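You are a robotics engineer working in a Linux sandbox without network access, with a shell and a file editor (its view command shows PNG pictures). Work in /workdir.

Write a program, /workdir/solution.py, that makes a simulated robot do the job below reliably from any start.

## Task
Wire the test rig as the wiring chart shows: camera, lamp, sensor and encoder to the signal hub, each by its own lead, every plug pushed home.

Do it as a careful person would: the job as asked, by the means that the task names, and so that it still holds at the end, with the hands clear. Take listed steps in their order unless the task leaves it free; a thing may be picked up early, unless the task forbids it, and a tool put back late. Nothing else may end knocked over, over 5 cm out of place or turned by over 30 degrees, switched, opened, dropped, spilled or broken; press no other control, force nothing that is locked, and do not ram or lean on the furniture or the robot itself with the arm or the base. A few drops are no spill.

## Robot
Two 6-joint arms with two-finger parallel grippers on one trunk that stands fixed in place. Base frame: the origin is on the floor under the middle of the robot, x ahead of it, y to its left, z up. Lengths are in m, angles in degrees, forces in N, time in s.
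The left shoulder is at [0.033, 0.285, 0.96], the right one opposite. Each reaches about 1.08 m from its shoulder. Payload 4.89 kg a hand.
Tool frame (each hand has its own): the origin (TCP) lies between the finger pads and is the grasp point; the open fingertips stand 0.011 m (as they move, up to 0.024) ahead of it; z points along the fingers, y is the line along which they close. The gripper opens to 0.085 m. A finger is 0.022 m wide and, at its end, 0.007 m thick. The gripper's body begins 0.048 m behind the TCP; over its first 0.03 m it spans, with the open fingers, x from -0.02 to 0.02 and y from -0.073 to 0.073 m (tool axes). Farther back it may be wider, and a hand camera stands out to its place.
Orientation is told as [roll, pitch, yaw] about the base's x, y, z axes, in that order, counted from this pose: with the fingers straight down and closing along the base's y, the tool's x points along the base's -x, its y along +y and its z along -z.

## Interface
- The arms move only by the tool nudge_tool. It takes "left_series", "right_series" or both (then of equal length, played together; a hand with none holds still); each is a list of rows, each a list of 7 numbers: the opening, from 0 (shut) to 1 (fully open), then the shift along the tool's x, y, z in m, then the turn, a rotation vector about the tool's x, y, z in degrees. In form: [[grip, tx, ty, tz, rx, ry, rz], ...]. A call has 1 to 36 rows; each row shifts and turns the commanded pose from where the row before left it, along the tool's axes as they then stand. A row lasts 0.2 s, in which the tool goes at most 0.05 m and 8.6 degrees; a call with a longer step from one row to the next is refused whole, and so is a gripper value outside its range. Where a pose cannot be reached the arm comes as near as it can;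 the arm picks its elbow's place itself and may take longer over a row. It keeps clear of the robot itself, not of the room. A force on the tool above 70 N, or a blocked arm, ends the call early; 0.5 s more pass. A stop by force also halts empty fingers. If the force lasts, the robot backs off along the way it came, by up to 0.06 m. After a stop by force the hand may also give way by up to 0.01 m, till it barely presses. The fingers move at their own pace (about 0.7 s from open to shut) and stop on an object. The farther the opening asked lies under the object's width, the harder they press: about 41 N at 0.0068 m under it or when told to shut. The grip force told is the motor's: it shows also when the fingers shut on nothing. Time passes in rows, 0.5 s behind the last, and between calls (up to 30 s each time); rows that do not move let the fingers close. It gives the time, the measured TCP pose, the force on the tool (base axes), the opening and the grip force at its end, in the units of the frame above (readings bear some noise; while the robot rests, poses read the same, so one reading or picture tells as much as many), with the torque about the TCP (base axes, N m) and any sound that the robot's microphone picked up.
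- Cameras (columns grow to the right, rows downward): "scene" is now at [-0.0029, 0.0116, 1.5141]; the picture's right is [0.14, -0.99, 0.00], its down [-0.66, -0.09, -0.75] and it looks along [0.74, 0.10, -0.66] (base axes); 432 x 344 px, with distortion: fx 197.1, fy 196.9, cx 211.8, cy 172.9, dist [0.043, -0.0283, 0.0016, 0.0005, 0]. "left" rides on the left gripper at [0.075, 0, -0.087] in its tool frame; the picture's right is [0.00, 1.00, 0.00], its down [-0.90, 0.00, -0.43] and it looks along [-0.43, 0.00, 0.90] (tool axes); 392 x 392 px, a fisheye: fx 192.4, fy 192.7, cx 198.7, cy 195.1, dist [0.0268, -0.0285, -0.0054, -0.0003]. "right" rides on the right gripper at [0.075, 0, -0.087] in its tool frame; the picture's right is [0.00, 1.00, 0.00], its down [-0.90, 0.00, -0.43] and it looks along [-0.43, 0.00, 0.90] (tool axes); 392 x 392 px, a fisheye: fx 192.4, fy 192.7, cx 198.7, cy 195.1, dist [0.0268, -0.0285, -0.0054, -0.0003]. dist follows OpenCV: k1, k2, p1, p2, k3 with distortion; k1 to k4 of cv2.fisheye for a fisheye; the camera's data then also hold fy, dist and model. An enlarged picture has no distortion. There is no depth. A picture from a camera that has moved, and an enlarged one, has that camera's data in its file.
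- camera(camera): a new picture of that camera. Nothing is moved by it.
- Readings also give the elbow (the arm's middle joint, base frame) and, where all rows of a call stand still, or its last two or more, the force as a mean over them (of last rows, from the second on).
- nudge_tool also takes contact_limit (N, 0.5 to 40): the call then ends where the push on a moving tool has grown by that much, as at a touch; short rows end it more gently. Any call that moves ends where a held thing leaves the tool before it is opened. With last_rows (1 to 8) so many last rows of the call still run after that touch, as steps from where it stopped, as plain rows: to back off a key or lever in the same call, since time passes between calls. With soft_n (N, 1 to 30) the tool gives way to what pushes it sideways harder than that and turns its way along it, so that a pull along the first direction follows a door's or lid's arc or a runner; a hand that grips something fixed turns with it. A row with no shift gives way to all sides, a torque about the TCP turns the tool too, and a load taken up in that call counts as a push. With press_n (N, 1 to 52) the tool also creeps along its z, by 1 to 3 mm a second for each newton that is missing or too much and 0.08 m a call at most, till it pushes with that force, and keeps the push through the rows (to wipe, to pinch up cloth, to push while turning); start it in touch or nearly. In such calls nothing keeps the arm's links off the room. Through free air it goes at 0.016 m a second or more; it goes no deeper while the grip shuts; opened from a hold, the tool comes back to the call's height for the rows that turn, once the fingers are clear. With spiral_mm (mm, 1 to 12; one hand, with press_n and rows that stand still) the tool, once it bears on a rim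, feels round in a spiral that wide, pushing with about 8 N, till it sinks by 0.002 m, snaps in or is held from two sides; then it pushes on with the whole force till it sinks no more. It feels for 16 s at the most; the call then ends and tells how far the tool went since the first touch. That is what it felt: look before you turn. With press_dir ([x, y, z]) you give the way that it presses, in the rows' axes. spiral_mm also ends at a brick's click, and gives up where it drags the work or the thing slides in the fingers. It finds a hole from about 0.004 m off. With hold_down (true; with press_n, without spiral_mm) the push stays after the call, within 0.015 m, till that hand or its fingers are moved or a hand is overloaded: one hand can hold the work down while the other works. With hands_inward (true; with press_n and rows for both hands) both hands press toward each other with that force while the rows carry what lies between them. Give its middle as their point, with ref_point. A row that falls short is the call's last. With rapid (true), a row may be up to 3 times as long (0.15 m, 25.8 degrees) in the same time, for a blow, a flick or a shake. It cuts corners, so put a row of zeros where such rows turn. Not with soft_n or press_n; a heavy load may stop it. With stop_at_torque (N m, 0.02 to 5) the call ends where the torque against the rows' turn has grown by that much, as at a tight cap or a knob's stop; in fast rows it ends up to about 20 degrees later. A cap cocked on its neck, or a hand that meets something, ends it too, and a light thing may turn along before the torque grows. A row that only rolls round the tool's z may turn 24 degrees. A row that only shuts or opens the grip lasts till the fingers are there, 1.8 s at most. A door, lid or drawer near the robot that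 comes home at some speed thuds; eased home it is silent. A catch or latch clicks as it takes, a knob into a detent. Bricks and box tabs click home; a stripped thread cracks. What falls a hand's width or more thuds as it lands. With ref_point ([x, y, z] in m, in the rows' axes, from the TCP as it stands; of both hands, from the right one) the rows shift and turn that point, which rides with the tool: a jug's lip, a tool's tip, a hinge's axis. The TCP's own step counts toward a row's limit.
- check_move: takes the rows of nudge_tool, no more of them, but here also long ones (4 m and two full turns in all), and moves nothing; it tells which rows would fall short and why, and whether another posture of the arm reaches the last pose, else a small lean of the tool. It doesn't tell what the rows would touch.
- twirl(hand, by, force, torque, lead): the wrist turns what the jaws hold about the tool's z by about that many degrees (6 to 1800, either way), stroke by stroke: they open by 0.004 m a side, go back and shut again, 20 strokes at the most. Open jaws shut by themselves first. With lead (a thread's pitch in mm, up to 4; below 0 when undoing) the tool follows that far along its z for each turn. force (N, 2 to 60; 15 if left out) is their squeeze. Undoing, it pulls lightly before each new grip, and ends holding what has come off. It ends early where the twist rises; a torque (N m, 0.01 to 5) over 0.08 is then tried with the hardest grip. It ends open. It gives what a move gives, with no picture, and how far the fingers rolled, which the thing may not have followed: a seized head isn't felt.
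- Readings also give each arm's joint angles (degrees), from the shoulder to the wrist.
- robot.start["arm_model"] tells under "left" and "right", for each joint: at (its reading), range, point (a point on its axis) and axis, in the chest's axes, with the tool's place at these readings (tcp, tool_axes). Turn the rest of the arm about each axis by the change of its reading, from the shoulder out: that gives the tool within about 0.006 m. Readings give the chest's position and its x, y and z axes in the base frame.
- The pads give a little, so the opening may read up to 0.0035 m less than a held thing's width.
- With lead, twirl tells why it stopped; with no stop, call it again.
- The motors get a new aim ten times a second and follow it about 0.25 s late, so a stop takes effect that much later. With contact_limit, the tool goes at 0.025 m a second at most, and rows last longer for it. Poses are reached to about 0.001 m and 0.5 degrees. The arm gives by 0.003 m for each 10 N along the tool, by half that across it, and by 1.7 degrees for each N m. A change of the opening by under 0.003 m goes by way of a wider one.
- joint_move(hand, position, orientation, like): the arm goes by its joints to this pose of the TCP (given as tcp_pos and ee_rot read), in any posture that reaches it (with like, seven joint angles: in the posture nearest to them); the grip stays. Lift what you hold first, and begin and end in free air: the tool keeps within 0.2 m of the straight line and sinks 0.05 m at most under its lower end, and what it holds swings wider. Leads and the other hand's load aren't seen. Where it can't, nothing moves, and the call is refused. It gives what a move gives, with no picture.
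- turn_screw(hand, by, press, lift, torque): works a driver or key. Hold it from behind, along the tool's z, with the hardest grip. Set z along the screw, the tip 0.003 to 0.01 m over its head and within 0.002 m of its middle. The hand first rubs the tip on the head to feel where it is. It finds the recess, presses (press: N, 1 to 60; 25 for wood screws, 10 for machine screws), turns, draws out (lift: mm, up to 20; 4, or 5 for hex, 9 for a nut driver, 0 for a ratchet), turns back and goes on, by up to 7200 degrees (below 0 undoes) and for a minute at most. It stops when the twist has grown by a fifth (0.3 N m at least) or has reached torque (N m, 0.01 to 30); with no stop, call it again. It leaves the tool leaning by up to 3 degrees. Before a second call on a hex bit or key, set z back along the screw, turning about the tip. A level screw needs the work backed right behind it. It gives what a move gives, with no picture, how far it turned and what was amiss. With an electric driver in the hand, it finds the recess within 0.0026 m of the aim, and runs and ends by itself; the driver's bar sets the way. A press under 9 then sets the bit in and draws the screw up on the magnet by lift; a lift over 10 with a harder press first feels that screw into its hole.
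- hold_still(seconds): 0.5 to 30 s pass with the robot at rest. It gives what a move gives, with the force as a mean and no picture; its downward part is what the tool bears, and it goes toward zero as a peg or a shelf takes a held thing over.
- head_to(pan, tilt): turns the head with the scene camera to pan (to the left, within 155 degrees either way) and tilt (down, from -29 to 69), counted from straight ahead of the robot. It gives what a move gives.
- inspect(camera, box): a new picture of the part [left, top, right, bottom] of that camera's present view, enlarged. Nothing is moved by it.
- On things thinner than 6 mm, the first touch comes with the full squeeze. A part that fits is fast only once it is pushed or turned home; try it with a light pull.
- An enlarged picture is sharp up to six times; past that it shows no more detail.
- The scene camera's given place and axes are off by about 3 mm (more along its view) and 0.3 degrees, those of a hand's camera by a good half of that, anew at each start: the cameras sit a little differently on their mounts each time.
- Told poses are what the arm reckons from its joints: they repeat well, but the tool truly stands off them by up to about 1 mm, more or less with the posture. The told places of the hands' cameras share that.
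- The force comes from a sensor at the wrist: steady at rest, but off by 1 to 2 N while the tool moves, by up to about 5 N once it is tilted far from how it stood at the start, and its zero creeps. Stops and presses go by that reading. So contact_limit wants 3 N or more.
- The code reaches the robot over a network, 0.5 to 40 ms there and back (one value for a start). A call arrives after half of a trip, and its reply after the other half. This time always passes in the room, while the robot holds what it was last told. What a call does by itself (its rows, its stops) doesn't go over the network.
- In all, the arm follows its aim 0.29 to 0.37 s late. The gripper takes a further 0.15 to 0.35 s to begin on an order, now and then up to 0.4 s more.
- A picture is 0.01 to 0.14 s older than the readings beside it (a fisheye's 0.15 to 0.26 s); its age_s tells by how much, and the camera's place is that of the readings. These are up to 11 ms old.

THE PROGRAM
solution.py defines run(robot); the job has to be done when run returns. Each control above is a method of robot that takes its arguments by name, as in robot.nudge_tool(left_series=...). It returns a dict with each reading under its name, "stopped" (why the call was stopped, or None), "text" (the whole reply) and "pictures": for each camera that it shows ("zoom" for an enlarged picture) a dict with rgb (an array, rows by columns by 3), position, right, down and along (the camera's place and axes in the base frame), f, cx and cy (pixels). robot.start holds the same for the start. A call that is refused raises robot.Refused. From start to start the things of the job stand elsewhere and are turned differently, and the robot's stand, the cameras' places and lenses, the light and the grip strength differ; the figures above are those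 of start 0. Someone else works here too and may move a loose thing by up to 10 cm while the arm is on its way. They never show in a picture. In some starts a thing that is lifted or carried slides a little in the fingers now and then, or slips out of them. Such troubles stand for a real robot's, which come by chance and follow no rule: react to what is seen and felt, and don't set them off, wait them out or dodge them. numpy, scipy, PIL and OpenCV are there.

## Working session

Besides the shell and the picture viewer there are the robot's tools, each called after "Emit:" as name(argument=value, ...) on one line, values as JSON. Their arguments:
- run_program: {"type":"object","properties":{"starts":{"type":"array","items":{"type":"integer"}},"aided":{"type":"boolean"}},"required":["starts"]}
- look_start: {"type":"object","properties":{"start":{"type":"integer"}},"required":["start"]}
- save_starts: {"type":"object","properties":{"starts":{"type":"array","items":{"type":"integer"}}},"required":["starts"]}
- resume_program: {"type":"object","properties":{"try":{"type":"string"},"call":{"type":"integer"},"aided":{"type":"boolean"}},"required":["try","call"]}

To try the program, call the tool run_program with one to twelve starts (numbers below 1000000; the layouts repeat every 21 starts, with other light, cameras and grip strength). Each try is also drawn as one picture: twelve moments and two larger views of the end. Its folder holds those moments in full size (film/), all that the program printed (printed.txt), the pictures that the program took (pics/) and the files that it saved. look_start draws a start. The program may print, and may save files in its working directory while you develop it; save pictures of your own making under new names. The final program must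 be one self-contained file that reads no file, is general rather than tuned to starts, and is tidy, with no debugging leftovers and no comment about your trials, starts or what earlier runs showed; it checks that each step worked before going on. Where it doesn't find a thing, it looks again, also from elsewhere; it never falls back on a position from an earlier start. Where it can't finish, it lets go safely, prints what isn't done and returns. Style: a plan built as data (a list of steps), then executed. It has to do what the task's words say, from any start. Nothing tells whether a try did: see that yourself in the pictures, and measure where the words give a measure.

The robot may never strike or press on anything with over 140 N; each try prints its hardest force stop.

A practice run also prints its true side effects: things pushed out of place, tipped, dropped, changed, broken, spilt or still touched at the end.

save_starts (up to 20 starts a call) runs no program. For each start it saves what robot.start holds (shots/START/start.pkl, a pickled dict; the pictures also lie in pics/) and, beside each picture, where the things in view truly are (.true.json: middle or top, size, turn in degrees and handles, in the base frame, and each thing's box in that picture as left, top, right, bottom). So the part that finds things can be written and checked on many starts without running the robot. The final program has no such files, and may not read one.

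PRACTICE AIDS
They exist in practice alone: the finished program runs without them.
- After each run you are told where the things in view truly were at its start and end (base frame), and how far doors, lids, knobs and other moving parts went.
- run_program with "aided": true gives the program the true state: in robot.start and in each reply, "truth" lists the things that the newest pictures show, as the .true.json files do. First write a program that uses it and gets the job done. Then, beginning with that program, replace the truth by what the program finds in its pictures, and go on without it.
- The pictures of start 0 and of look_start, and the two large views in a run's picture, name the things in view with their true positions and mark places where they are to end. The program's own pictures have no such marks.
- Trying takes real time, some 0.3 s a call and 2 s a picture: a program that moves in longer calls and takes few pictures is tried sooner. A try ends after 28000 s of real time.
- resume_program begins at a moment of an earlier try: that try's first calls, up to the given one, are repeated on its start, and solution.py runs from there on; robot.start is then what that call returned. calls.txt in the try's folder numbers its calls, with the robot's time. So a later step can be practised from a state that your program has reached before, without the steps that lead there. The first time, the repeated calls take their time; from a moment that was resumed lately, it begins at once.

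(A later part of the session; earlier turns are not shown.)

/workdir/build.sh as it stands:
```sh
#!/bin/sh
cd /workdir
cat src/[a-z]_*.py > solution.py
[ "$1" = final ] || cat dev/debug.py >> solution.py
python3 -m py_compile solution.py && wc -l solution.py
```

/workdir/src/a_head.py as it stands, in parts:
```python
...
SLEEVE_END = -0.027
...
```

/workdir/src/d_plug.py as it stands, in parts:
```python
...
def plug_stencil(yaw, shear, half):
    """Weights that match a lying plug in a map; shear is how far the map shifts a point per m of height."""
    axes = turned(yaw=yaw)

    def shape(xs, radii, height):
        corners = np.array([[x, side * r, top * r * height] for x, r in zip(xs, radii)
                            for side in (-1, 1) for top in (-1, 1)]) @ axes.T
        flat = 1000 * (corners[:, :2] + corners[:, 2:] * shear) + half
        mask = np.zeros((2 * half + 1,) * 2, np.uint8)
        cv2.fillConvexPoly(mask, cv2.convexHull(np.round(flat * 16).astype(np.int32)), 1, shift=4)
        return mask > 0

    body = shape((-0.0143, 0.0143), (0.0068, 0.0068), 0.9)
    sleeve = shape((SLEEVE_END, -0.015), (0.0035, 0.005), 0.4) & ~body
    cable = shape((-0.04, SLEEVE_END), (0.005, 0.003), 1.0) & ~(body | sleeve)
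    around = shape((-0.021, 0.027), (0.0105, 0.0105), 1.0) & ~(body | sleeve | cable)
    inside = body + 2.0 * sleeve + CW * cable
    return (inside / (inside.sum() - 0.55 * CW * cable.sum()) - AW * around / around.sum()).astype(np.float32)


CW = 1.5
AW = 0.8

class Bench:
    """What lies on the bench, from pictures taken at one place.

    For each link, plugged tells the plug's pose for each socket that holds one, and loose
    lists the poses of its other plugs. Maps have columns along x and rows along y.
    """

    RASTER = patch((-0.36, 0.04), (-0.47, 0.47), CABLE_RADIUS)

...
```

```bash
cd /workdir && cat src/g_job.py; cat dev/debug.py; cat dev/steps.sh dev/log.sh dev/maps.sh
```

```text
# ---------------------------------------------------------------- the job

PARKING = np.array([0.46, 0.41, 1.10])
SEARCH_POINTS = [(0.8, 0.0, 0.77), (0.8, 0.3, 0.77), (0.8, -0.3, 0.77), (0.6, 0.0, 0.8), (1.0, 0.0, 0.75), (0.7, 0.0, 0.95)]
SURVEY_POINTS = [(-0.11, y, 0.0) for y in (0.28, 0.0, -0.28)]
HOVER = 0.045
CARRY_HEIGHT = 0.05
TRAVEL_HEIGHT = 0.14
HOME_TOLERANCE = 0.0008
PLANS_IN_A_ROW = 8
PLANS_PER_LEAD = 14


def execute(plan):
    """Runs a list of steps; each is an action followed by its arguments."""
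    for action, *arguments in plan:
        action(*arguments)


def attempt(plan):
    """Runs a list of steps up to the first that fails; tells whether all of them worked."""
    try:
        execute(plan)
    except Setback as setback:
        print(f"setback: {setback}")
        return False
    return True


class Job:
    def __init__(self, robot):
        self.body = Body(robot)
        self.head = Head(self.body)
        self.arms = [Arm(self.body, name) for name in HANDS]
        self.rig = self.bench = None
        self.links = []
        self.failed, self.landed = defaultdict(list), defaultdict(list)
        self.plans_run = Counter()
        self.in_hand = None

    # ------------------------------------------------------------ getting ready

    def park(self, arm):
        """Takes an arm up and out of the head camera's way."""
        way = [Stance(arm.frame.local(PARKING * [1, arm.side, 1]), 0.0, 0.0)]
        if self.rig and arm.stance.tip_height < TRAVEL_HEIGHT:
            way.insert(0, arm.stance.lifted_to(TRAVEL_HEIGHT))
        arm.move(*way)

    def find_rig(self):
        """Finds the sockets and reads the chart, turning the head to other places until that works."""
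        for point in SEARCH_POINTS:
            middle = np.array(point)
            self.head.turn_to(middle)
            frame = BASE.shifted(middle)
            for _ in range(2):
                pictures = self.head.pictures(frame, SURVEY_POINTS, 0.2)
                rings = rings_in([View(picture) for picture in pictures], frame.world(SOCKET_HEIGHT * UP))
                if len(rings) < 5:
                    break
                rig = Rig(pictures, rings)
                frame = rig.frame
                chart_middle = np.array([0.2, 0.0, 0.19])
                chart = View(self.head.pictures(frame, [chart_middle], 0.26)[0], frame)
                links = read_chart(chart, chart_middle, rig, [View(picture, frame) for picture in pictures])
                if links:
                    self.rig, self.links = rig, links
                    for arm in self.arms:
                        arm.frame = frame
                    return
        raise Setback("the rig and its chart were not found")

    def bare_spot(self):
        spots = patch((self.rig.front + 0.04, -0.06), (-0.1, 0.1), 0.0).reshape(-1, 3)
        return spots[np.argmax(self.bench.lookup(self.bench.room(LABELS.values()), spots))]

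    def centre_camera(self, arm):
        """Sees the open fingers against the bare bench, to learn where the hand camera truly sits."""
        arm.opening = PLUG_OPENING
        stance = Stance(self.bare_spot() - 0.04 * AHEAD, 0.0, 0.0)
        arm.move(stance.lifted_to(TRAVEL_HEIGHT), stance.lifted_to(0.07), settle=True)
        arm.camera_error += finger_line(arm.look(arm.pose.world(0.017 * UP), 0.036), arm.pose)

    def sight_rig(self, arm):
        """Places the rig anew for an arm, by the rings that its own camera sees."""
        for x, y, z in ((-0.08, 0.0, 0.17), (-0.10, 0.04 * arm.side, 0.19), (-0.06, -0.03 * arm.side, 0.16)):
            arm.move(Stance(np.array([x, y, z]), 0.0, 20.0), settle=True)
            offset = self.rig.offset_in(arm.look(SOCKET_HEIGHT * UP, 0.12))
            if offset:
                arm.frame = arm.frame.then(offset)
                return
        raise Setback(f"the {arm.name} hand camera does not find the sockets")

    def feel_bench(self, arm):
        """Touches a bare spot of the bench, to learn how low the fingertips may go."""
        stance = Stance(self.bare_spot(), 0.0, 0.0)
        arm.move(stance.lifted_to(0.06), stance.lifted_to(0.02))
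        if arm.feel(stance.lifted_to(0.005), limit=4.0)["stopped"]:
            return
        if arm.feel(stance.lifted_to(-0.008), limit=4.0, pace=0.0015)["stopped"]:
            arm.floor = float(np.clip(arm.stance.tip_height, -0.004, 0.004))

    # ------------------------------------------------------------ looking

    def survey(self):
        pictures = self.head.pictures(self.rig.frame, SURVEY_POINTS, 0.2)
        self.bench = Bench([View(picture, self.rig.frame) for picture in pictures], self.rig, self.links)

    def survey_by_hand(self, arm):
        arm.move(Stance(np.array([-0.1, 0.05 * arm.side, 0.33]), 0.0, 0.0), settle=True)
        self.bench = Bench([arm.look(np.array(point) * [1, 0.8, 1], 0.22) for point in SURVEY_POINTS], self.rig, self.links)

    def sockets_to_do(self, link):
        """The link's sockets in which no plug is home."""
        plugged = self.bench.plugged[link]
        return [socket for socket in (link.port, link.device)
                if socket not in plugged or self.rig.seat(socket).local(plugged[socket].at)[0] < -HOME_TOLERANCE]

    # ------------------------------------------------------------ steps with a plug

    def hover(self, arm, stance, opening):
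        arm.opening = opening
        arm.move(stance.lifted_to(TRAVEL_HEIGHT), stance.shifted(HOVER * UP), settle=True)

    def lower_onto(self, arm, stance):
        """Lowers the open fingers from their hover round what they are to grip."""
        arm.feel(stance.shifted((HOVER - 0.005) * UP), stance.shifted(0.004 * UP))
        arm.feel(stance, pace=0.002)
        if arm.pose.at[2] > stance.at[2] + 0.004:
            raise Setback("the fingers came down on something")

    def grip_plug(self, colour, hold):
        arm, expected, tilt = hold.arm, hold.spot, hold.stance.tilt
        self.hover(arm, hold.stance, PLUG_OPENING)
        view = arm.look(expected.at, 0.05)
        guesses = [expected] + [expected.then(Pose(0.003 * UP, turned(roll, 8))) for roll in (-25, 25)]
        fit = fit_plug(view, colour, guesses, [0.006, 0.006, 0.002, 10, 7, 10])
        plug = fit.pose
        if fit.filled < 0.7 or fit.matched < 0.03 or distance(plug.at, expected.at) > 0.014:
            raise Setback(f"the {colour} plug is not where it was seen")
        if fit.covered > 0.08:
            raise Setback(f"a lead lies over the {colour} plug")
        beside = view.seen_at(plug.world(flanks(0.011, 0.021, 0.013, CABLE_RADIUS - PLUG_HALF[2])))
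        tips = (TIPS_OVER_CABLE if np.mean(beside > 0) > 0.02 else LOW_TIPS) + arm.floor
        self.lower_onto(arm, plug_stance(Pose(at_height(plug.at, expected.at[2]), plug.axes), tilt, tips))
        gap = arm.grip(0.0)
        if abs(gap - 2 * PLUG_HALF[1]) > 0.0025:
            raise Setback(f"the fingers shut to {gap:.4f} m, not on the {colour} plug alone")
        pitch = -np.degrees(np.arcsin(plug.ahead[2]))
        self.in_hand = Pose(arm.pose.local(plug.at) * [1, 0, 1], arm.pose.axes.T @ turned(0, pitch, arm.stance.yaw))

    def check_held_plug(self, arm, colour, view):
        """Measures how the plug sits in the fingers."""
        expected = arm.pose.then(self.in_hand)
        guesses = [expected] + [expected.then(Pose(np.zeros(3), turned(pitch=pitch))) for pitch in (-12, 12)]
        fit = fit_plug(view, colour, guesses, [0.0025, 0.001, 0.0015, 0.5, 3.5, 0.7], gripped=True)
        if fit.matched < 0.008 or fit.filled < 0.2:
            raise Setback(f"the {colour} plug has slipped")
        self.in_hand = arm.pose.inverse().then(fit.pose)

    def stance_for(self, arm, plug):
        """The stance that puts the held plug's pin where a level pose has it, with the plug as level as the arm allows."""
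        tool = plug.then(self.in_hand.inverse())
        pin = (PLUG_HALF[0] + PIN_LENGTH) * AHEAD
        level_tilt = np.clip(-np.degrees(np.arcsin(tool.axes[2, 0])), -2, 35)
        for tilt in level_tilt + np.arange(0, 11, 2):
            stance = Stance(plug.at, heading(tool.axes[:, 1]) - 90, tilt)
            stance = stance.shifted(plug.world(pin) - stance.pose.then(self.in_hand).world(pin))
            if arm.reach_left(stance) > SPARE_REACH:
                break
        return stance

    @staticmethod
    def pull_plug(arm):
        arm.move(arm.stance.shifted(-0.03 * AHEAD), pace=0.005)

    @staticmethod
    def lift_plug(arm, colour, way, hang):
        """Lifts the plug through the stances and makes sure that it came along."""
        arm.move(*way, pace=0.025, hang=hang)
        if arm.reading("finger_gap") < PLUG_HALF[1]:
            raise Setback(f"the {colour} plug has left the fingers")

    def carry_plug(self, arm, way, hang, socket):
        """Takes the plug through the stances to the standoff before a socket."""
        goal = self.stance_for(arm, self.rig.seat(socket).shifted(-STANDOFF * AHEAD))
        arm.move(*way, goal.lifted_to(CARRY_HEIGHT), goal, pace=0.02, settle=True, hang=hang)

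    def plug_in(self, arm, colour, socket):
        """From the standoff, aims the pin by the hand camera and pushes the plug home."""
        seat = self.rig.seat(socket)
        for _ in range(3):
            view = arm.look(arm.pose.world(self.in_hand.world(0.01 * AHEAD)), 0.036)
            self.check_held_plug(arm, colour, view)
            ring = spot_ring(view, self.rig.sockets[socket], 0.006, 0.0075)
            aim = self.stance_for(arm, seat if ring is None else seat.shifted(ring - self.rig.sockets[socket]))
            if block_clearance(aim.pose.world(HULLS[PLUG_OPENING])) < -0.001:
                raise Setback(f"the {colour} plug sits too far back in the fingers")
            arm.move(aim.shifted(-0.025 * AHEAD), aim.shifted(-(PIN_LENGTH + 0.005) * AHEAD), pace=0.008)
            if self.push_home(arm, aim) or self.search_hole(arm, aim):
                return
            arm.move(aim.shifted(-STANDOFF * AHEAD), pace=0.01, settle=True)
        raise Setback(f"the {colour} plug does not go in")

    @staticmethod
    def is_home(arm, aim, reply):
        short = aim.at[0] - arm.pose.at[0]
        return short < (0.007 if "snap" in reply["text"] else 0.0015)

    def push_home(self, arm, aim):
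        start = aim.shifted((arm.pose.at[0] - aim.at[0] + 0.001) * AHEAD)
        return self.is_home(arm, aim, arm.feel(start, aim.shifted(0.012 * AHEAD), limit=20.0, pace=0.0015))

    def search_hole(self, arm, aim):
        forward = [float(part) for part in arm.pose.axes.T @ AHEAD]
        return self.is_home(arm, aim, arm.nudge([np.zeros(6)] * 3, press_n=20, press_dir=forward, spiral_mm=7))

    def seat_plug(self, arm, socket):
        """Pushes home a gripped plug that already sticks in its socket."""
        plug = arm.pose.then(self.in_hand)
        if not self.push_home(arm, arm.stance.shifted((self.rig.seat(socket).at[0] - plug.at[0]) * AHEAD)):
            raise Setback("the plug does not go home")

    def let_go(self, arm, opening):
        arm.grip(opening)
        self.in_hand = None
        arm.move(arm.stance.shifted(0.03 * UP), pace=0.015)

    # ------------------------------------------------------------ steps with a cable

    def grip_cable(self, colour, hold):
        arm = hold.arm
        self.hover(arm, hold.stance, CABLE_OPENING)
        spot = fit_cable(arm.look(hold.spot.at, 0.045), colour, hold.spot)
        if spot is None:
            raise Setback(f"the {colour} cable is not where it was seen")
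        self.lower_onto(arm, Stance(spot.at, spot.yaw, 0.0).lifted_to(0.0007 + arm.floor))
        if arm.grip(0.0) > 3 * CABLE_RADIUS:
            raise Setback(f"the fingers shut on more than the {colour} cable")

    def lift_cable(self, arm, colour, way, hang):
        """Lifts the gripped cable through the stances and makes sure that it came along."""
        arm.move(*way, pace=0.015, settle=True, hang=hang)
        tips = arm.pose.then(BASE.shifted((FINGER_LENGTH - CABLE_RADIUS) * UP))
        shown = arm.look(tips.at, 0.03).seen_at(tips.world(patch((0.008, 0.018), (-0.005, 0.005), 0.0)))
        if np.mean(shown == LABELS[colour]) < 0.1:
            raise Setback(f"the {colour} cable is not in the fingers")

    def lay_cable(self, arm, way, hang):
        """Lets what hangs from the fingers come to rest at the first stance, and lays it down through the others."""
        arm.move(way[0], pace=0.025, hang=hang)
        arm.move(*way[1:-1], way[-1].shifted(0.017 * UP), pace=0.018, hang=hang)
        arm.feel(way[-1])

    @staticmethod
    def has_lead_on_fingers(arm):
        """Whether something as thick and long as a near cable shows along the fingers."""
        zone = arm.pose.world(grid(np.array([FINGER_HALF_WIDTH, -0.025, -0.025]), 0.001 * LEFT, 0.001 * UP, 51, 65))
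        shown = arm.look(zone[32, 25], 0.04).seen_at(zone)
        thick = [cv2.erode((shown == label).astype(np.uint8), np.ones((3, 3))) for label in LABELS.values()]
        return any((cv2.connectedComponentsWithStats(mask)[2][1:, cv2.CC_STAT_HEIGHT] > 40).any() for mask in thick)

    def withdraw(self, arm):
        """Takes the open hand up. A lead that is caught on a finger is trailed off over the middle of the bench."""
        for side in (1, -1, 1, -1):
            raised = arm.stance.lifted_to(max(arm.stance.tip_height, TRAVEL_HEIGHT))
            upright = Stance(raised.at + min(-0.1 - raised.at[0], 0) * AHEAD, raised.yaw, 0.0).lifted_to(TRAVEL_HEIGHT)
            arm.move(raised, upright, settle=True)
            if not self.has_lead_on_fingers(arm):
                return
            way = trailing(np.array([-0.14, 0.14 * side, 0.0]), side * LEFT, 0.2)
            self.lay_cable(arm, [arm.reaching(point + 0.005 * UP, 0.0) for point in way], 0.2)

    # ------------------------------------------------------------ plans

    def plans(self, link):
        """Yields the ways to get a link on from the newest look, as cost, hold and steps, the simplest first."""
        planner = Planner(self.rig, self.arms, self.bench, link, self.failed[link], self.landed[link])
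        colour, again = link.colour, len(self.landed[link])

        def first_connection(move):
            arm = move.hold.arm
            return [(self.grip_plug, colour, move.hold),
                    *[(self.pull_plug, arm) for _ in planner.plugged],
                    (self.lift_plug, arm, colour, move.up, move.hang),
                    (self.lift_plug, arm, colour, move.down[:1], move.hang),
                    (self.carry_plug, arm, move.down[1:], move.hang, move.socket),
                    (self.landed[link].append, move.landing.at),
                    (self.plug_in, arm, colour, move.socket)]

        for socket in set(self.sockets_to_do(link)) & set(planner.plugged):
            if hold := cheapest(planner.holds_on_plugged(socket)):
                yield hold.cost, hold, [(self.grip_plug, colour, hold), (self.seat_plug, hold.arm, socket)]
        if len(planner.plugged) == 1:
            taken, = planner.plugged
            socket = planner.other_socket(taken)
            if hold := cheapest(planner.holds_for(socket, planner.holds_on_loose())):
                yield hold.cost, hold, [
                    (self.grip_plug, colour, hold),
                    (self.lift_plug, hold.arm, colour, [hold.stance.lifted_to(CARRY_HEIGHT)], 0.0),
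                    (self.carry_plug, hold.arm, [], 0.0, socket),
                    (self.plug_in, hold.arm, colour, socket)]
            if move := planner.best_first_connection(list(planner.holds_on_plugged(taken))):
                yield 2.5 + 0.7 * again + move.cost, move.hold, first_connection(move)
        if not planner.plugged:
            if move := planner.best_first_connection(list(planner.holds_on_loose())):
                yield move.cost, move.hold, first_connection(move)
            if move := planner.best_relocation():
                yield 4.5 + 0.7 * again + move.cost, move.hold, [
                    (self.grip_cable, colour, move.hold),
                    (self.lift_cable, move.hold.arm, colour, move.up, move.hang),
                    (self.lay_cable, move.hold.arm, move.down, move.hang),
                    (self.landed[link].append, move.landing.at)]

    def next_plan(self, link):
        """The best plan for a link, or None. Where the head's look gives none, the hands look in turn."""
        for arm in (None, *self.arms):
            if arm:
                attempt([(self.survey_by_hand, arm)])
                attempt([(self.park, arm)])
            options = []
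            for option in self.plans(link):
                options.append(option)
                if option[0] < 2.5:
                    break
            if options:
                return cheapest(options)
        attempt([(self.survey,)])
        return None

    def set_down(self, arm):
        """Sets down what the shut hand may hold, well in from the bench's edge."""
        stance = arm.stance
        if stance.tip_height > 0.012 and arm.reading("finger_gap") > 0.001:
            over = stance.shifted((-0.1 - stance.at[0]) * AHEAD)
            inward = -0.7 * np.sign(stance.at[1]) * stance.tip_height * LEFT
            down = Stance(over.at + inward, stance.yaw, min(stance.tilt, TILTS[0])).lifted_to(0.004)
            self.lay_cable(arm, [over, down], 0.0)

    def advance(self, link):
        """Runs the best plan for a link, clears the hand and looks again; tells whether there was a plan."""
        self.plans_run[link] += 1
        found = self.plans_run[link] <= PLANS_PER_LEAD and self.next_plan(link)
        if found:
            _, hold, plan = found
            if not attempt(plan):
                self.failed[link].append(hold.spot.at)
                if hold.arm.opening == 0.0:
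                    attempt([(self.set_down, hold.arm)])
            for step in ((self.let_go, hold.arm, hold.opening), (self.withdraw, hold.arm),
                         (self.park, hold.arm), (self.survey,)):
                attempt([step])
        return bool(found)

    def connect(self, link):
        """Works on a link until both of its plugs are seen to be home. A lead that is about to fall is secured first."""
        for _ in range(PLANS_IN_A_ROW):
            for other in self.links:
                if other != link and self.bench.is_slipping(other):
                    self.advance(other)
            if not self.sockets_to_do(link) or not self.advance(link):
                return


def run(robot):
    job = Job(robot)
    preparation = [(job.park, arm) for arm in job.arms] + [(job.find_rig,), (job.survey,)]
    preparation += [(step, arm) for arm in job.arms
                    for step in (job.centre_camera, job.sight_rig, job.feel_bench, job.park)]
    if attempt(preparation):
        # Before each link those before it are checked again, and in the end all of them.
        execute([(job.connect, link) for count in range(1, len(job.links) + 3) for link in job.links[:count]])
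    undone = [link.colour for link in job.links if job.bench is None or job.sockets_to_do(link)]
    if undone or not job.links:
        print("not done:", ", ".join(f"the {colour} lead" for colour in undone) or "all leads")
    else:
        print("all leads are connected as the chart shows")



# ======== development suffix
import time as _time, traceback as _tb, pickle as _pickle
_log = open('log.txt', 'w')
_J = {}
def L(*a):
    print(*a, file=_log, flush=True)
def _f(x):
    if isinstance(x, Hold): return f"Hold(c={x.cost:.2f} {x.arm.name} {_f(x.spot)} t={x.stance.tilt})"
    if isinstance(x, Stance): return f"S({np.round(1000*x.at,1).tolist()},{x.yaw:.1f},{x.tilt:.1f}{'' if abs(x.roll)<1 else ',%.0f'%x.roll})"
    if isinstance(x, Pose): return f"P({np.round(1000*x.at,1).tolist()},{np.round(Rotation.from_matrix(x.axes).as_euler('xyz',degrees=True),1).tolist()})"
    if isinstance(x, Arm): return x.name
    if isinstance(x, Link): return x.colour
    if isinstance(x, np.ndarray): return str(np.round(1000*x,1).tolist())
    if isinstance(x, (list, tuple)): return '['+', '.join(_f(i) for i in x)+']'
    if isinstance(x, dict): return '{'+', '.join(f'{k}:{_f(v)}' for k,v in x.items())+'}'
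    return str(x)
def execute(plan):
    for action, *arguments in plan:
        L(f"#{_J.get('n',0)} t={_J.get('t',0)}", action.__name__, *map(_f, arguments)) if action.__name__ not in ('park','survey','let_go','withdraw') else None
        action(*arguments)
_call = Body.call
def _logged_call(self, control, **k):
    r = _call(self, control, **k)
    _J['n'] = _J.get('n', 0) + 1; _J['t'] = r.get('clock', _J.get('t'))
    if control == 'inspect': _J['pics'] = _J.get('pics', [])[-2:] + [r['pictures']['zoom']]
    if 'truth' in r: _J['truth'] = r['truth']
    if control == 'nudge_tool':
        h = 'left' if 'left_series' in k else 'right'
        heard = [l for l in r['text'].split('\n') if l.startswith(('heard', 'the '))]
        arm = [a for a in _J['job'].arms if a.name == h][0]
        heard += [l for l in r['text'].split('\n') if ':' not in l[:28] and l not in heard and l != r['stopped'] and 'joints allow' not in l]
        if heard or r['stopped'] or len(k[h+'_series']) == 1:
            L(f"      #{_J['n']} {h} {_f(arm.stance)} F{r[h+'_contact_force']} gap {r[h+'_finger_gap']}", *heard, (r['stopped'] or '').replace('the force on the tool changed by as much as was asked','LIMIT')[:70])
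    return r
Body.call = _logged_call
_fit = fit_plug
def fit_plug(view, colour, guesses, slack, gripped=False):
    r = _fit(view, colour, guesses, slack, gripped)
    if view.size[0] == view.size[1]:
        L(f"      #{_J['n']} fit {_f(r.pose)} d={_f(guesses[0].inverse().then(r.pose))} fill {r.filled:.2f} cov {r.covered:.2f} m {r.matched:.3f}")
        arm = min(_J['job'].arms, key=lambda a: distance(a.pose.at, view.pose.at))
        _pickle.dump(dict(picture=_J['pics'][-1], n=_J['n'], colour=colour, guesses=[tuple(g) for g in guesses], slack=slack, gripped=gripped, fit=tuple(r.pose), frame=tuple(arm.frame), camera=tuple(view.pose), tool=tuple(arm.pose), arm=arm.name, truth=_J.get('truth')), open(f"fit{_J['n']:03d}.pkl", 'wb'))
    return r
_spot = spot_ring
def spot_ring(view, expected, reach, radius):
    r = _spot(view, expected, reach, radius)
    if radius < 0.01: L('      ring', None if r is None else _f(r - expected))
    return r
_stock = Bench.__init__
def _logged_stock(b, views, rig, links):
    _stock(b, views, rig, links)
    self = _J['job']
    L(f"#{_J['n']} stock front {b.front:.3f}")
    for l in self.links:
        L('      ', l.colour, 'in', {k: round(1000*float(self.rig.seat(k).local(p.at)[0]),1) for k,p in b.plugged[l].items()}, 'loose', [(round(1000*p.at[0]), round(1000*p.at[1]), round(p.yaw)) for p in b.loose[l]])
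    if _J.get('truth'):
        T = _J['truth']; T = T['things'] if isinstance(T, dict) else T
        P = [self.arms[0].frame.local(t['centre']) for t in T if 'plug' in t['name']]
        out = {k: round(1000*float(p[0]+0.015),1) for k, s in enumerate(rig.sockets) for p in P if abs(p[1]-s[1]) < 0.006 and abs(p[2]-0.03) < 0.005 and -0.03 < p[0] < -0.0175}
        if out: L('       truly out', out)
    img = np.stack([cv2.remap(np.ascontiguousarray(v.rgb), *[v.project(b.RASTER).astype(np.float32)[..., i] for i in (0, 1)], cv2.INTER_LINEAR) for v in views])
    best = np.argmax([v.margin(b.RASTER) for v in views], 0)
    img = np.take_along_axis(img, best[None, ..., None], 0)[0].copy()
    px = lambda p: tuple(int(c) for c in ((p - b.RASTER[0, 0]) * 1000)[:2])
    for l in self.links:
        for p in b.loose[l]: cv2.arrowedLine(img, px(p.at), px(p.at + 0.035 * p.ahead), (255, 255, 255), 1)
    cv2.imwrite(f"map{_J['n']:03d}.png", np.ascontiguousarray(img.transpose(1, 0, 2)[::-1, ::-1, ::-1])[:330])
    _pickle.dump(dict(pictures=_J['pics'], frame=tuple(self.rig.frame), sockets=self.rig.sockets, arms={a.name: (tuple(a.frame), a.floor, a.camera_error) for a in self.arms}, front=rig.front, failed={l.colour: list(v) for l, v in self.failed.items()}, landed={l.colour: list(v) for l, v in self.landed.items()}), open(f"stock{_J['n']:03d}.pkl", 'wb'))
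Bench.__init__ = _logged_stock
_plans = Job.plans
def _logged_plans(self, link):
    for o in _plans(self, link):
        L(f"      option {o[0]:.2f} {o[1].arm.name}", [x[0].__name__ for x in o[2]][1]); yield o
Job.plans = _logged_plans
_init = Job.__init__
def _logged_init(self, robot):
    _J['job'] = self; _pickle.dump({k: v for k, v in robot.start.items()}, open('start.pkl', 'wb')); _init(self, robot)
Job.__init__ = _logged_init
_run = run
def run(robot):
    import builtins
    global print
    def print(*a, **k):
        builtins.print(*a, **k)
        if 'file' not in k: L('>>>', *a)
    try:
        _run(robot)
    except Exception:
        L(_tb.format_exc()); raise
    j = _J['job']
    L('frames', _f(j.rig.frame), [(_f(a.frame), round(1000*a.floor, 1), round(1000*a.camera_error, 1)) for a in j.arms], 'end', _J['t'], _J['n'])
_hooked = Job.has_lead_on_fingers
def _logged_hooked(arm):
    r = _hooked(arm)
    if r: L(f"      #{_J['n']} HOOKED {arm.name}")
    return r
Job.has_lead_on_fingers = staticmethod(_logged_hooked)
#!/usr/bin/env python3
"""usage: steps.sh RUN [from] [to] : one line per plan"""
import sys,re
lo=int(sys.argv[2]) if len(sys.argv)>2 else 0; hi=int(sys.argv[3]) if len(sys.argv)>3 else 9999
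n=0; out=''
for l in open(f'/workdir/runs/{sys.argv[1]}/log.txt'):
    m=re.search(r'#(\d+)',l)
    if m: n=int(m.group(1))
    if not lo<=n<=hi: continue
    l=re.sub(r'\.\d(?=[],])','',l)
    if m:=re.search(r'grip_(plug|cable) (\w+) Hold\(c=(\S+) (\w)\w+ P\(\[(-?\d+), (-?\d+), (-?\d+)\],\[\S+ \S+ (-?\d+)\]\) t=(\d+)',l):
        out+=f"\n#{n} {m[2]} {m[1]} {m[4]} ({m[5]},{m[6]}|{m[8]}) c{m[3]}"+(f" t{m[9]}" if m[9] not in('20',) and m[1]=='plug' else '')
    elif m:=re.search(r' append \[(-?\d+), (-?\d+)',l): out+=f" land({m[1]},{m[2]})"
    elif m:=re.search(r'(plug_in|seat_plug) .*(\d)$',l): out+=f" {m[1][:4]}>{m[2]}"
    elif 'pull_plug' in l: out+=' PULL'
    elif '>>>' in l: out+=' !'+l.split('>>> ')[1].strip().replace('setback: the ','')
    elif 'HOOK' in l: out+=' HOOKED'
    elif 'survey_by' in l: out+=' HANDLOOK'
    elif 'truly out' in l: out+=' out'+l.split('out')[1].strip()
    elif m:=re.search(r'heard:.*?((pop|thud).*?)( stopped|$)',l): out+=f" [{m[1].strip()}]"
    elif 'Traceback' in l or 'Error' in l: out+=' '+l.strip()
print(sys.argv[1]+out)
#!/bin/sh
# usage: log.sh RUN from_call to_call : compact log
sed -E "s/(left|right) joints allow a turn about the tool's z of: \[[^]]*\]//; s/; the commanded pose.*//; s/\(left hand\)|\(right hand\)//; s/\.0([],)])/\1/g; s/P\(\[([^]]*)\],\[0, 0, ([^]]*)\]\)/P(\1|\2)/g" runs/$1/log.txt | awk -v a=${2:-0} -v b=${3:-9999} '{ if (match($0,/#[0-9]+/)) n=substr($0,RSTART+1,RLENGTH-1)+0; if (n>=a && n<=b) print }' | grep -vE "^ +#[0-9]+ (left|right) S.*gap [0-9.]+ *$" | grep -vE "in \{[0-9]: -?[0-9.]+, [0-9]: -?[0-9.]+\} loose \[\]" | cut -c1-200
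#!/bin/sh
python3 /workdir/dev/mont.py ${2:-3} ${3:-0.55} /workdir/runs/$1/map*.png
ls /workdir/runs/$1/map*.png | sed 's/.*map//;s/.png//' | tr '\n' ' '
```

```bash
cd /workdir && python3 - <<'E'
p='src/d_plug.py'
s=open(p).read()
old=s[s.index("    cable = shape((-0.04, SLEEVE_END)"):s.index("class Bench:")]
new='''    cable = shape((-0.04, SLEEVE_END), (0.005, 0.003), 1.0)
    around = shape((-0.021, 0.027), (0.0105, 0.0105), 1.0) & ~(body | sleeve | cable)
    inside = body + 2.0 * sleeve
    return (inside / inside.sum() - 0.8 * around / around.sum()).astype(np.float32)


'''
s=s.replace(old,new)
open(p,'w').write(s)
E
./build.sh && ls runs | tail -8 && cat dev/t_first.py && time python3 dev/t_first.py 023_start10 023_start15 023_start19
```

```text
1623 solution.py
018_start9
019_start19
020_start19
021_start19
022_start19
023_start10
023_start15
023_start19
"""plans for all links from the first survey of runs"""
import sys; A=sys.argv[1:]; sys.argv=['x']
exec(open('/workdir/dev/t_plan.py').read().split("if __name__")[0])
for run in A:
    ns=sorted(int(f[-7:-4]) for f in glob.glob(f'/workdir/runs/{run}/stock*.pkl'))
    job=restore(run,ns[0]); out=[]
    for l in job.links:
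        t=time.time(); o=[]
        for cost,hold,plan in job.plans(l):
            o.append(f"{cost:.1f}{hold.arm.name[0]}"+''.join((f">{x[-1]}" if x[0].__name__=='plug_in' else f"@{1000*x[-1][0]:.0f},{1000*x[-1][1]:.0f}") for x in plan if x[0].__name__ in('plug_in','append')))
        out.append(f"{l.colour[0]}[{' '.join(o)}]{time.time()-t:.0f}s")
    print(run[4:],*out)
start10 b[0.1r@-125,265>2 5.0r@-121,-30]0s y[0.5l@-110,-21>1 5.0r@-109,-75]0s g[0.2l@-110,21>6 4.9l@-121,-75]0s r[0.0r@-110,-69>7 6.0l@-133,-45]0s
start15 b[0.0l@-136,46>0 5.3l@-121,15]0s y[0.2l@-96,-123>1 4.9r@-121,-195]0s g[0.3l@-104,72>6 6.9l@-157,360]0s r[0.9l@-123,-278>5 6.7l@-157,90]0s
start19 b[0.9r@-166,175>2 5.7r@-121,-360]0s y[0.5l@-112,-109>1 5.4r@-121,-105]0s g[1.2r@-114,97>6 5.3l@-121,360]1s r[0.1r@-151,-22>7 5.5l@-157,15]0s
real	0m8.523s
user	0m8.296s
sys	0m0.384s
```

Emit:
run_program(starts=[1,2,4,13,14,17], aided=true)

```text
start 1: the program ran to its end; ended at 413 s after 217 calls; force stops 0; side effects: none; picture: runs/024_start1/film.png
truly, at the start (base frame, m): blue lead middle [0.73, -0.135, 0.743]; blue plug middle [0.776, -0.015, 0.747], turned 170.0 degrees; blue plug middle [0.729, -0.006, 0.747], turned 170.0 degrees; yellow lead middle [0.804, -0.239, 0.743]; yellow plug middle [0.825, -0.112, 0.747], turned -179.0 degrees; yellow plug middle [0.777, -0.113, 0.747], turned -179.0 degrees; green lead middle [0.826, 0.213, 0.743]; green plug middle [0.785, 0.091, 0.747], turned -8.0 degrees; green plug middle [0.833, 0.084, 0.747], turned -8.0 degrees; red lead middle [0.677, 0.324, 0.743]; red plug middle [0.7, 0.197, 0.747], turned 21.0 degrees; red plug middle [0.745, 0.214, 0.747], turned 21.0 degrees; wash bowl middle [0.75, 0.62, 0.938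], turned 180.0 degrees
truly, at the end (base frame, m): blue lead middle [0.74, 0.182, 0.754]; blue plug middle [0.859, 0.09, 0.77], turned 90.0 degrees; blue plug middle [0.859, 0.275, 0.771], turned 90.0 degrees; yellow lead middle [0.74, 0.085, 0.754]; yellow plug middle [0.859, -0.01, 0.77], turned 90.0 degrees; yellow plug middle [0.859, 0.185, 0.77], turned 90.0 degrees; green lead middle [0.74, -0.061, 0.755]; green plug middle [0.859, -0.155, 0.77], turned 90.0 degrees; green plug middle [0.859, 0.04, 0.77], turned 90.0 degrees; red lead middle [0.74, -0.146, 0.754]; red plug middle [0.859, -0.245, 0.77], turned 90.0 degrees; red plug middle [0.859, -0.06, 0.77], turned 90.0 degrees; wash bowl middle [0.75, 0.62, 0.938], turned 180.0 degrees
all leads are connected as the chart shows

start 2: the program ran to its end; ended at 470 s after 257 calls; force stops 0; side effects: none; picture: runs/024_start2/film.png
truly, at the start (base frame, m): blue lead middle [0.71, -0.076, 0.743]; blue plug middle [0.769, 0.038, 0.747], turned 163.0 degrees; blue plug middle [0.723, 0.052, 0.747], turned 163.0 degrees; yellow lead middle [0.823, -0.186, 0.743]; yellow plug middle [0.829, -0.056, 0.747], turned -167.0 degrees; yellow plug middle [0.782, -0.066, 0.747], turned -167.0 degrees; green lead middle [0.765, 0.306, 0.745]; green plug middle [0.777, 0.175, 0.747], turned 17.0 degrees; green plug middle [0.826, 0.196, 0.747], turned 13.0 degrees; red lead middle [0.744, 0.354, 0.744]; red plug middle [0.683, 0.239, 0.747], turned -15.0 degrees; red plug middle [0.731, 0.227, 0.747], turned -18.0 degrees; wash bowl middle [0.75, 0.67, 0.938], turned 180.0 degrees
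truly, at the end (base frame, m): blue lead middle [0.739, 0.235, 0.755]; blue plug middle [0.859, 0.14, 0.77], turned 90.0 degrees; blue plug middle [0.858, 0.325, 0.771], turned 90.0 degrees; yellow lead middle [0.741, 0.14, 0.754]; yellow plug middle [0.859, 0.04, 0.77], turned 90.0 degrees; yellow plug middle [0.859, 0.235, 0.77], turned 90.0 degrees; green lead middle [0.74, -0.005, 0.754]; green plug middle [0.859, -0.105, 0.77], turned 90.0 degrees; green plug middle [0.859, 0.09, 0.77], turned 90.0 degrees; red lead middle [0.748, -0.107, 0.77]; red plug middle [0.859, -0.195, 0.77], turned 95.0 degrees; red plug middle [0.859, -0.01, 0.77], turned -90.0 degrees; wash bowl middle [0.75, 0.67, 0.938], turned 180.0 degrees
all leads are connected as the chart shows

start 4: the program ran to its end; ended at 493 s after 268 calls; force stops 1, the hardest at 70 N; side effects: none; picture: runs/024_start4/film.png
truly, at the start (base frame, m): blue lead middle [0.619, -0.181, 0.743]; blue plug middle [0.681, -0.068, 0.747], turned 162.0 degrees; blue plug middle [0.635, -0.053, 0.747], turned 162.0 degrees; yellow lead middle [0.703, -0.226, 0.743]; yellow plug middle [0.776, -0.12, 0.747], turned 156.0 degrees; yellow plug middle [0.733, -0.101, 0.747], turned 156.0 degrees; green lead middle [0.724, 0.152, 0.743]; green plug middle [0.677, 0.03, 0.747], turned -2.0 degrees; green plug middle [0.725, 0.028, 0.747], turned -2.0 degrees; red lead middle [0.612, 0.254, 0.743]; red plug middle [0.633, 0.127, 0.747], turned 20.0 degrees; red plug middle [0.678, 0.144, 0.747], turned 20.0 degrees; wash bowl middle [0.7, 0.62, 0.938], turned 180.0 degrees
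truly, at the end (base frame, m): blue lead middle [0.711, 0.146, 0.756]; blue plug middle [0.809, 0.089, 0.77], turned 91.0 degrees; blue plug middle [0.809, 0.274, 0.769], turned 91.0 degrees; yellow lead middle [0.693, 0.077, 0.754]; yellow plug middle [0.809, -0.01, 0.77], turned 90.0 degrees; yellow plug middle [0.809, 0.185, 0.77], turned 90.0 degrees; green lead middle [0.691, -0.048, 0.753]; green plug middle [0.808, -0.155, 0.77], turned 89.0 degrees; green plug middle [0.809, 0.04, 0.77], turned 90.0 degrees; red lead middle [0.689, -0.149, 0.755]; red plug middle [0.809, -0.245, 0.77], turned 90.0 degrees; red plug middle [0.809, -0.06, 0.771], turned 90.0 degrees; wash bowl middle [0.7, 0.62, 0.938], turned 180.0 degrees
setback: the fingers shut to 0.0027 m, not on the yellow plug alone
all leads are connected as the chart shows

start 13: the program ran to its end; ended at 389 s after 201 calls; force stops 0; side effects: none; picture: runs/024_start13/film.png
truly, at the start (base frame, m): blue lead middle [0.754, -0.076, 0.744]; blue plug middle [0.835, 0.026, 0.747], turned 156.0 degrees; blue plug middle [0.791, 0.045, 0.747], turned 156.0 degrees; yellow lead middle [0.767, -0.197, 0.743]; yellow plug middle [0.798, -0.072, 0.747], turned 177.0 degrees; yellow plug middle [0.75, -0.069, 0.747], turned 177.0 degrees; green lead middle [0.831, 0.298, 0.743]; green plug middle [0.794, 0.176, 0.747], turned -11.0 degrees; green plug middle [0.841, 0.168, 0.747], turned -11.0 degrees; red lead middle [0.68, 0.175, 0.743]; red plug middle [0.665, 0.047, 0.747], turned 4.0 degrees; red plug middle [0.713, 0.051, 0.747], turned 4.0 degrees
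truly, at the end (base frame, m): blue lead middle [0.739, 0.185, 0.755]; blue plug middle [0.859, 0.09, 0.77], turned 90.0 degrees; blue plug middle [0.858, 0.275, 0.771], turned 90.0 degrees; yellow lead middle [0.74, 0.088, 0.757]; yellow plug middle [0.859, -0.01, 0.77], turned 97.0 degrees; yellow plug middle [0.859, 0.185, 0.77], turned 90.0 degrees; green lead middle [0.741, -0.071, 0.756]; green plug middle [0.859, -0.155, 0.77], turned 90.0 degrees; green plug middle [0.859, 0.04, 0.77], turned 90.0 degrees; red lead middle [0.739, -0.153, 0.754]; red plug middle [0.859, -0.245, 0.77], turned 90.0 degrees; red plug middle [0.859, -0.06, 0.77], turned 90.0 degrees; wash bowl middle [0.75, 0.62, 0.938], turned 180.0 degrees
all leads are connected as the chart shows

start 14: the program ran to its end; ended at 394 s after 202 calls; force stops 0; side effects: none; picture: runs/024_start14/film.png
truly, at the start (base frame, m): blue lead middle [0.683, -0.192, 0.743]; blue plug middle [0.686, -0.063, 0.747], turned -171.0 degrees; blue plug middle [0.639, -0.071, 0.747], turned -171.0 degrees; yellow lead middle [0.76, -0.139, 0.743]; yellow plug middle [0.776, -0.011, 0.747], turned -176.0 degrees; yellow plug middle [0.728, -0.014, 0.747], turned -176.0 degrees; green lead middle [0.703, 0.277, 0.743]; green plug middle [0.732, 0.152, 0.747], turned 24.0 degrees; green plug middle [0.776, 0.171, 0.747], turned 24.0 degrees; red lead middle [0.714, 0.188, 0.748]; red plug middle [0.637, 0.087, 0.747], turned -26.0 degrees; red plug middle [0.681, 0.066, 0.747], turned -26.0 degrees; wash bowl middle [0.7, 0.62, 0.938], turned 180.0 degrees; measuring jug middle [0.9, 0.75, 0.972], turned 20.0 degrees
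truly, at the end (base frame, m): blue lead middle [0.69, 0.174, 0.755]; blue plug middle [0.809, 0.09, 0.77], turned 90.0 degrees; blue plug middle [0.809, 0.275, 0.77], turned 57.0 degrees; yellow lead middle [0.69, 0.085, 0.755]; yellow plug middle [0.809, -0.01, 0.77], turned 90.0 degrees; yellow plug middle [0.809, 0.185, 0.77], turned 90.0 degrees; green lead middle [0.69, -0.058, 0.754]; green plug middle [0.809, -0.155, 0.77], turned 90.0 degrees; green plug middle [0.809, 0.04, 0.77], turned 90.0 degrees; red lead middle [0.69, -0.142, 0.757]; red plug middle [0.809, -0.245, 0.77], turned 90.0 degrees; red plug middle [0.809, -0.06, 0.77], turned 90.0 degrees; wash bowl middle [0.7, 0.62, 0.938], turned 180.0 degrees
all leads are connected as the chart shows

start 17: the program ran to its end; ended at 423 s after 230 calls; force stops 0; side effects: none; picture: runs/024_start17/film.png
truly, at the start (base frame, m): blue lead middle [0.751, -0.074, 0.743]; blue plug middle [0.767, 0.055, 0.747], turned -171.0 degrees; blue plug middle [0.72, 0.048, 0.747], turned -171.0 degrees; yellow lead middle [0.839, -0.166, 0.743]; yellow plug middle [0.84, -0.034, 0.747], turned -159.0 degrees; yellow plug middle [0.795, -0.051, 0.747], turned -159.0 degrees; green lead middle [0.81, 0.273, 0.745]; green plug middle [0.793, 0.151, 0.748], turned 6.0 degrees; green plug middle [0.839, 0.143, 0.747], turned 4.0 degrees; red lead middle [0.78, 0.272, 0.743]; red plug middle [0.704, 0.169, 0.747], turned -26.0 degrees; red plug middle [0.746, 0.148, 0.747], turned -21.0 degrees; wash bowl middle [0.75, 0.67, 0.938], turned 180.0 degrees
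truly, at the end (base frame, m): blue lead middle [0.744, 0.257, 0.763]; blue plug middle [0.858, 0.14, 0.77], turned 88.0 degrees; blue plug middle [0.859, 0.325, 0.77], turned 90.0 degrees; yellow lead middle [0.74, 0.138, 0.757]; yellow plug middle [0.859, 0.04, 0.77], turned 90.0 degrees; yellow plug middle [0.859, 0.234, 0.77], turned 91.0 degrees; green lead middle [0.745, -0.022, 0.763]; green plug middle [0.859, -0.105, 0.77], turned 90.0 degrees; green plug middle [0.859, 0.09, 0.77], turned -90.0 degrees; red lead middle [0.739, -0.1, 0.754]; red plug middle [0.859, -0.195, 0.77], turned 90.0 degrees; red plug middle [0.859, -0.01, 0.77], turned 90.0 degrees; wash bowl middle [0.75, 0.67, 0.938], turned 180.0 degrees
all leads are connected as the chart shows
```

```bash
cd /workdir && for s in 1 2 4 13 14 17; do dev/steps.sh 024_start$s; done; grep -n -B6 -A6 "70 N\|above" runs/024_start4/log.txt | cut -c1-260 | head -60
```

```text
024_start1
#28 blue plug l (-144,-19|76) c0.00 land(-150,21) plug>0
#49 blue plug l (-159,39|-60) c0.00 plug>2
#67 yellow plug l (-97,-126|92) c0.63 t0 land(-110,-21) plug>1
#88 yellow plug l (-100,3|-28) c0.00 plug>4
#106 green cable l (-56,284|23) c1.48 land(-133,-75) out{0: -3.5}
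#125 green plug r (-122,-73|84) c0.00 land(-110,-166) plug>3 out{0: -3.5}
#146 green plug r (-123,-170|-44) c0.00 plug>6 out{0: -3.5}
#164 blue plug l (-16,260|0) c0.00 seat>0
#178 red plug l (-128,198|-68) c0.00 land(-112,-240) plug>5
#199 red plug r (-104,-218|-12) c0.00 plug>7 !all leads are connected as the chart shows
024_start2
#28 blue plug l (-151,-10|76) c0.00 land(-135,45) plug>0
#49 blue plug l (-17,259|0) c0.00 seat>0
#63 blue plug l (-16,259|0) c0.00 seat>0
#77 blue plug l (-16,259|0) c0.00 seat>0
#91 blue plug l (-162,66|-52) c0.00 plug>2
#109 yellow plug l (-93,-129|100) c0.40 t0 land(-110,-21) plug>1
#130 yellow plug l (-82,-3|-20) c0.00 plug>4
#148 blue plug l (-15,259|0) c0.00 seat>0
#162 green cable l (-122,324|-8) c0.38 land(-133,-120)
#180 green plug l (-180,-155|92) c0.04 land(-134,-202) plug>3
#201 green plug r (-171,-196|-60) c0.00 plug>6
#219 red plug l (-134,350|12) c1.90 t10 land(-124,-265) plug>5
#239 red plug r (-134,-253|-60) c0.00 plug>7 !all leads are connected as the chart shows
024_start4
#28 blue plug l (-141,-80|68) c0.00 land(-108,279) plug>2
#49 blue plug l (-115,248|28) c0.00 plug>0
#67 yellow plug l (-91,-113|68) c0.04 land(-134,-57) plug>1
#88 yellow plug l (-183,-26|-60) c0.00 plug>4
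#106 green plug r (-146,14|-92) c0.70 [pop, pop] land(-116,-68) plug>6
#127 red cable l (-226,322|-5) c0.56 land(-133,-330)
#146 green plug l (-111,-52|20) c0.00 plug>3
#164 yellow plug l (-32,-112|-12) c0.00 land(-123,178) plug>4
#184 yellow plug l (-129,224|28) c0.70 !fingers shut to 0.0027 m, not on the yellow plug alone
#197 yellow plug l (-109,265|60) c0.70 plug>1
#215 red plug r (-96,-293|-60) c0.00 land(-112,-240) plug>5
#236 red plug r (-137,-214|-44) c0.00 plug>7
#254 blue plug l (-17,258|0) c0.00 seat>0 !all leads are connected as the chart shows
024_start13
#28 blue plug l (-83,31|68) c0.00 land(-100,-7) plug>0
#49 blue plug l (-93,4|-44) c0.00 plug>2
#67 yellow plug l (-125,-82|84) c0.20 t10 land(-123,-33) plug>1
#88 yellow plug l (-171,-29|-36) c0.00 plug>4
#106 green cable l (-73,334|-90) c1.79 land(-109,-75)
#124 green plug r (-86,-108|60) c0.00 land(-110,-166) plug>3
#144 green plug r (-108,-173|-36) c0.00 plug>6
#162 red plug r (-209,31|-84) c0.70 land(-111,-81) plug>7
#183 red plug l (-142,-65|28) c0.00 plug>5 !all leads are connected as the chart shows
024_start14
#28 blue plug l (-138,-76|100) c0.00 land(-108,279) plug>2 out{2: -3.0}
#49 blue plug l (-143,262|12) c0.70 plug>0 out{0: -2, 2: -3.0}
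#67 yellow plug l (-96,-27|92) c0.00 land(-110,-21) plug>1 out{0: -2, 1: -2, 2: -3.0}
#88 yellow plug l (-141,5|-36) c0.00 plug>4 out{0: -2, 1: -2, 2: -3, 4: -3.0}
#106 green cable l (-158,342|13) c0.03 land(-133,-75) out{0: -2, 1: -2, 2: -3, 4: -3.0}
#124 green plug l (-171,-90|84) c0.00 land(-110,-166) plug>3 out{0: -2, 1: -2, 2: -3, 3: -3, 4: -3.0}
#145 green plug r (-123,-141|-36) c0.00 plug>6 out{0: -2, 1: -2, 2: -3, 3: -3, 4: -3, 6: -3.1}
#163 red plug l (-144,51|-108) c0.00 land(-110,-266) plug>5 out{0: -2, 1: -2, 2: -3, 3: -3, 4: -3, 5: -3, 6: -3.1}
#184 red plug r (-93,-225|-20) c0.00 plug>7 out{0: -2, 1: -2, 2: -3, 3: -3, 4: -3, 5: -3, 6: -3, 7: -3.2} !all leads are connected as the chart shows
024_start17
#28 blue plug l (-108,-8|100) c0.00 land(-150,313) plug>2
#49 blue plug l (-183,282|68) c0.00 plug>0
#67 yellow plug l (-80,-115|108) c0.40 t0 land(-110,-21) plug>1
#88 yellow plug l (-103,-8|-20) c0.00 plug>4
#106 green cable l (-91,212|-89) c2.29 land(-157,-75) out{0: -3.4}
#125 green plug l (-176,-171|52) c0.00 land(-110,-166) plug>3 out{0: -3.4}
#145 green plug r (-129,-130|-12) c0.00 plug>6 out{0: -3.4}
#163 blue plug l (-17,260|0) c0.00 seat>0
#177 blue plug l (-15,76|0) c0.00 seat>2
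#191 red plug l (-128,84|-108) c0.00 land(-111,-253) plug>5
#212 red plug r (-114,-263|-36) c0.00 plug>7 !all leads are connected as the chart shows
```

```bash
cd /workdir && dev/log.sh 024_start4 100 270 | grep -n -i "force\|pop\|blocked\|stopped" | cut -c1-250; grep -n "70" runs/024_start4/calls.txt | grep -i "force\|stop" | head; echo; dev/log.sh 024_start2 44 92 | cut -c1-200
```

```text
11:      #112 right S([-99.9, -275.7, 393.6],7.6,46.7) F[-0.8, 1.2, -1.9] gap 0.0164 heard: pop, pop 
18:      #119 right S([-25.4, -168.3, 54.5],0.3,17.4) F[-0.8, 3.7, -1.4] gap 0.016 heard: snap stopped in row 18 : LIMIT
40:      #156 left S([-25.1, 25.4, 52.2],-0.2,20.1) F[-0.2, 1.6, -1.3] gap 0.0148 heard: snap stopped in row 18 : LIMIT
56:      #176 left S([-24.5, -25.1, 52.1],0.1,19.8) F[-1, 1.3, -0.5] gap 0.0148 heard: snap stopped in row 17 : LIMIT
63:      #187 left S([-140, 218.9, 41.2],29,19.9) F[0.6, 0.1, -1.4] gap 0.025 stopped in row 9 : LIMIT
64:      #189 left S([-139.9, 217.8, 34.7],29.5,20.3) F[0.9, -0.5, 0.5] gap 0.0027 stopped in row 1 : the force on the tool passed its limit a
78:      #207 left S([-23.7, 170.3, 54.1],0.4,8) F[0, 2.1, 0.7] gap 0.0148 heard: snap stopped in row 16 : LIMIT
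93:      #228 right S([-22.7, -74.4, 49.6],0.2,18.6) F[-1.6, 1.1, -0.4] gap 0.0148 heard: snap stopped in row 18 : LIMIT
104:      #246 right S([-23.7, -259.5, 49.7],0.1,19.5) F[-1.5, 1.1, -0.2] gap 0.0148 heard: snap stopped in row 16 : LIMIT
111:      #260 left S([-26.3, 259.9, 53.1],1.4,19.6) F[-1.2, 1, 0.1] gap 0.0152 stopped in row 8 : LIMIT

#49 stock front -0.238
       blue in {0: -2.4} loose [(-162, 67, -52)]
       yellow in {} loose [(-46, -119, 100), (-93, -129, 100)]
       green in {} loose [(-48, 130, -76), (-98, 109, -76)]
       red in {} loose [(-192, 175, -108), (-145, 162, -108)]
      option 0.00 left seat_plug
#49 t=84.3 grip_plug blue Hold(c=0.00 left P(-17.4, 259.2, 30|0) t=20)
      #51 fit P([-16.9, 260.5, 29.5],[0.3, -2.4, 0.1]) d=P([0.5, 1.4, -0.5],[0.3, -2.4, 0.1]) fill 1.00 cov 0.00 m 0.086
#54 t=94.7 seat_plug left 0
      #55 left S([-25.4, 260.4, 50.3],-0,19.5) F[-1.5, -0.8, 1.5] gap 0.0148 stopped in row 7 : LIMIT
#63 stock front -0.238
       blue in {0: -1.8} loose [(-162, 67, -52)]
       yellow in {} loose [(-46, -119, 100), (-93, -130, 100)]
       green in {} loose [(-48, 130, -76), (-98, 109, -76)]
       red in {} loose [(-192, 175, -108), (-145, 162, -108)]
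      option 0.00 left seat_plug
#63 t=103.8 grip_plug blue Hold(c=0.00 left P(-16.8, 259.5, 30|0) t=20)
      #65 fit P([-16.3, 260.5, 29.4],[-0, -1.7, -0.2]) d=P([0.5, 1, -0.6],[-0, -1.7, -0.2]) fill 1.00 cov 0.00 m 0.086
#68 t=114.5 seat_plug left 0
      #69 left S([-24.6, 260.4, 50],-0.1,18.9) F[-1.7, -0.7, 0] gap 0.0152 stopped in row 7 : LIMIT
#77 stock front -0.238
       blue in {0: -1.1} loose [(-162, 67, -52)]
       yellow in {} loose [(-46, -119, 100), (-93, -130, 100)]
       green in {} loose [(-48, 130, -76), (-98, 109, -76)]
       red in {} loose [(-193, 174, -108), (-145, 162, -108)]
      option 0.00 left seat_plug
#77 t=124.0 grip_plug blue Hold(c=0.00 left P(-16.1, 259.6, 30|0) t=20)
      #79 fit P([-16.4, 260.4, 30.1],[0.1, -0.8, -0]) d=P([-0.3, 0.9, 0.1],[0.1, -0.8, -0]) fill 1.00 cov 0.00 m 0.086
#82 t=134.3 seat_plug left 0
      #83 left S([-24.8, 260.3, 50.3],-0,19.3) F[-1.4, -0.4, 0.9] gap 0.0148 stopped in row 7 : LIMIT
#91 stock front -0.238
       blue in {0: -0.8} loose [(-162, 67, -52)]
       yellow in {} loose [(-46, -119, 100), (-93, -129, 100)]
       green in {} loose [(-48, 130, -76), (-98, 109, -76)]
       red in {} loose [(-145, 162, -108), (-193, 174, -108)]
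      option 0.00 left lift_plug
#91 t=143.6 grip_plug blue Hold(c=0.00 left P(-162.2, 66.7, 7.5|-52) t=20)
```

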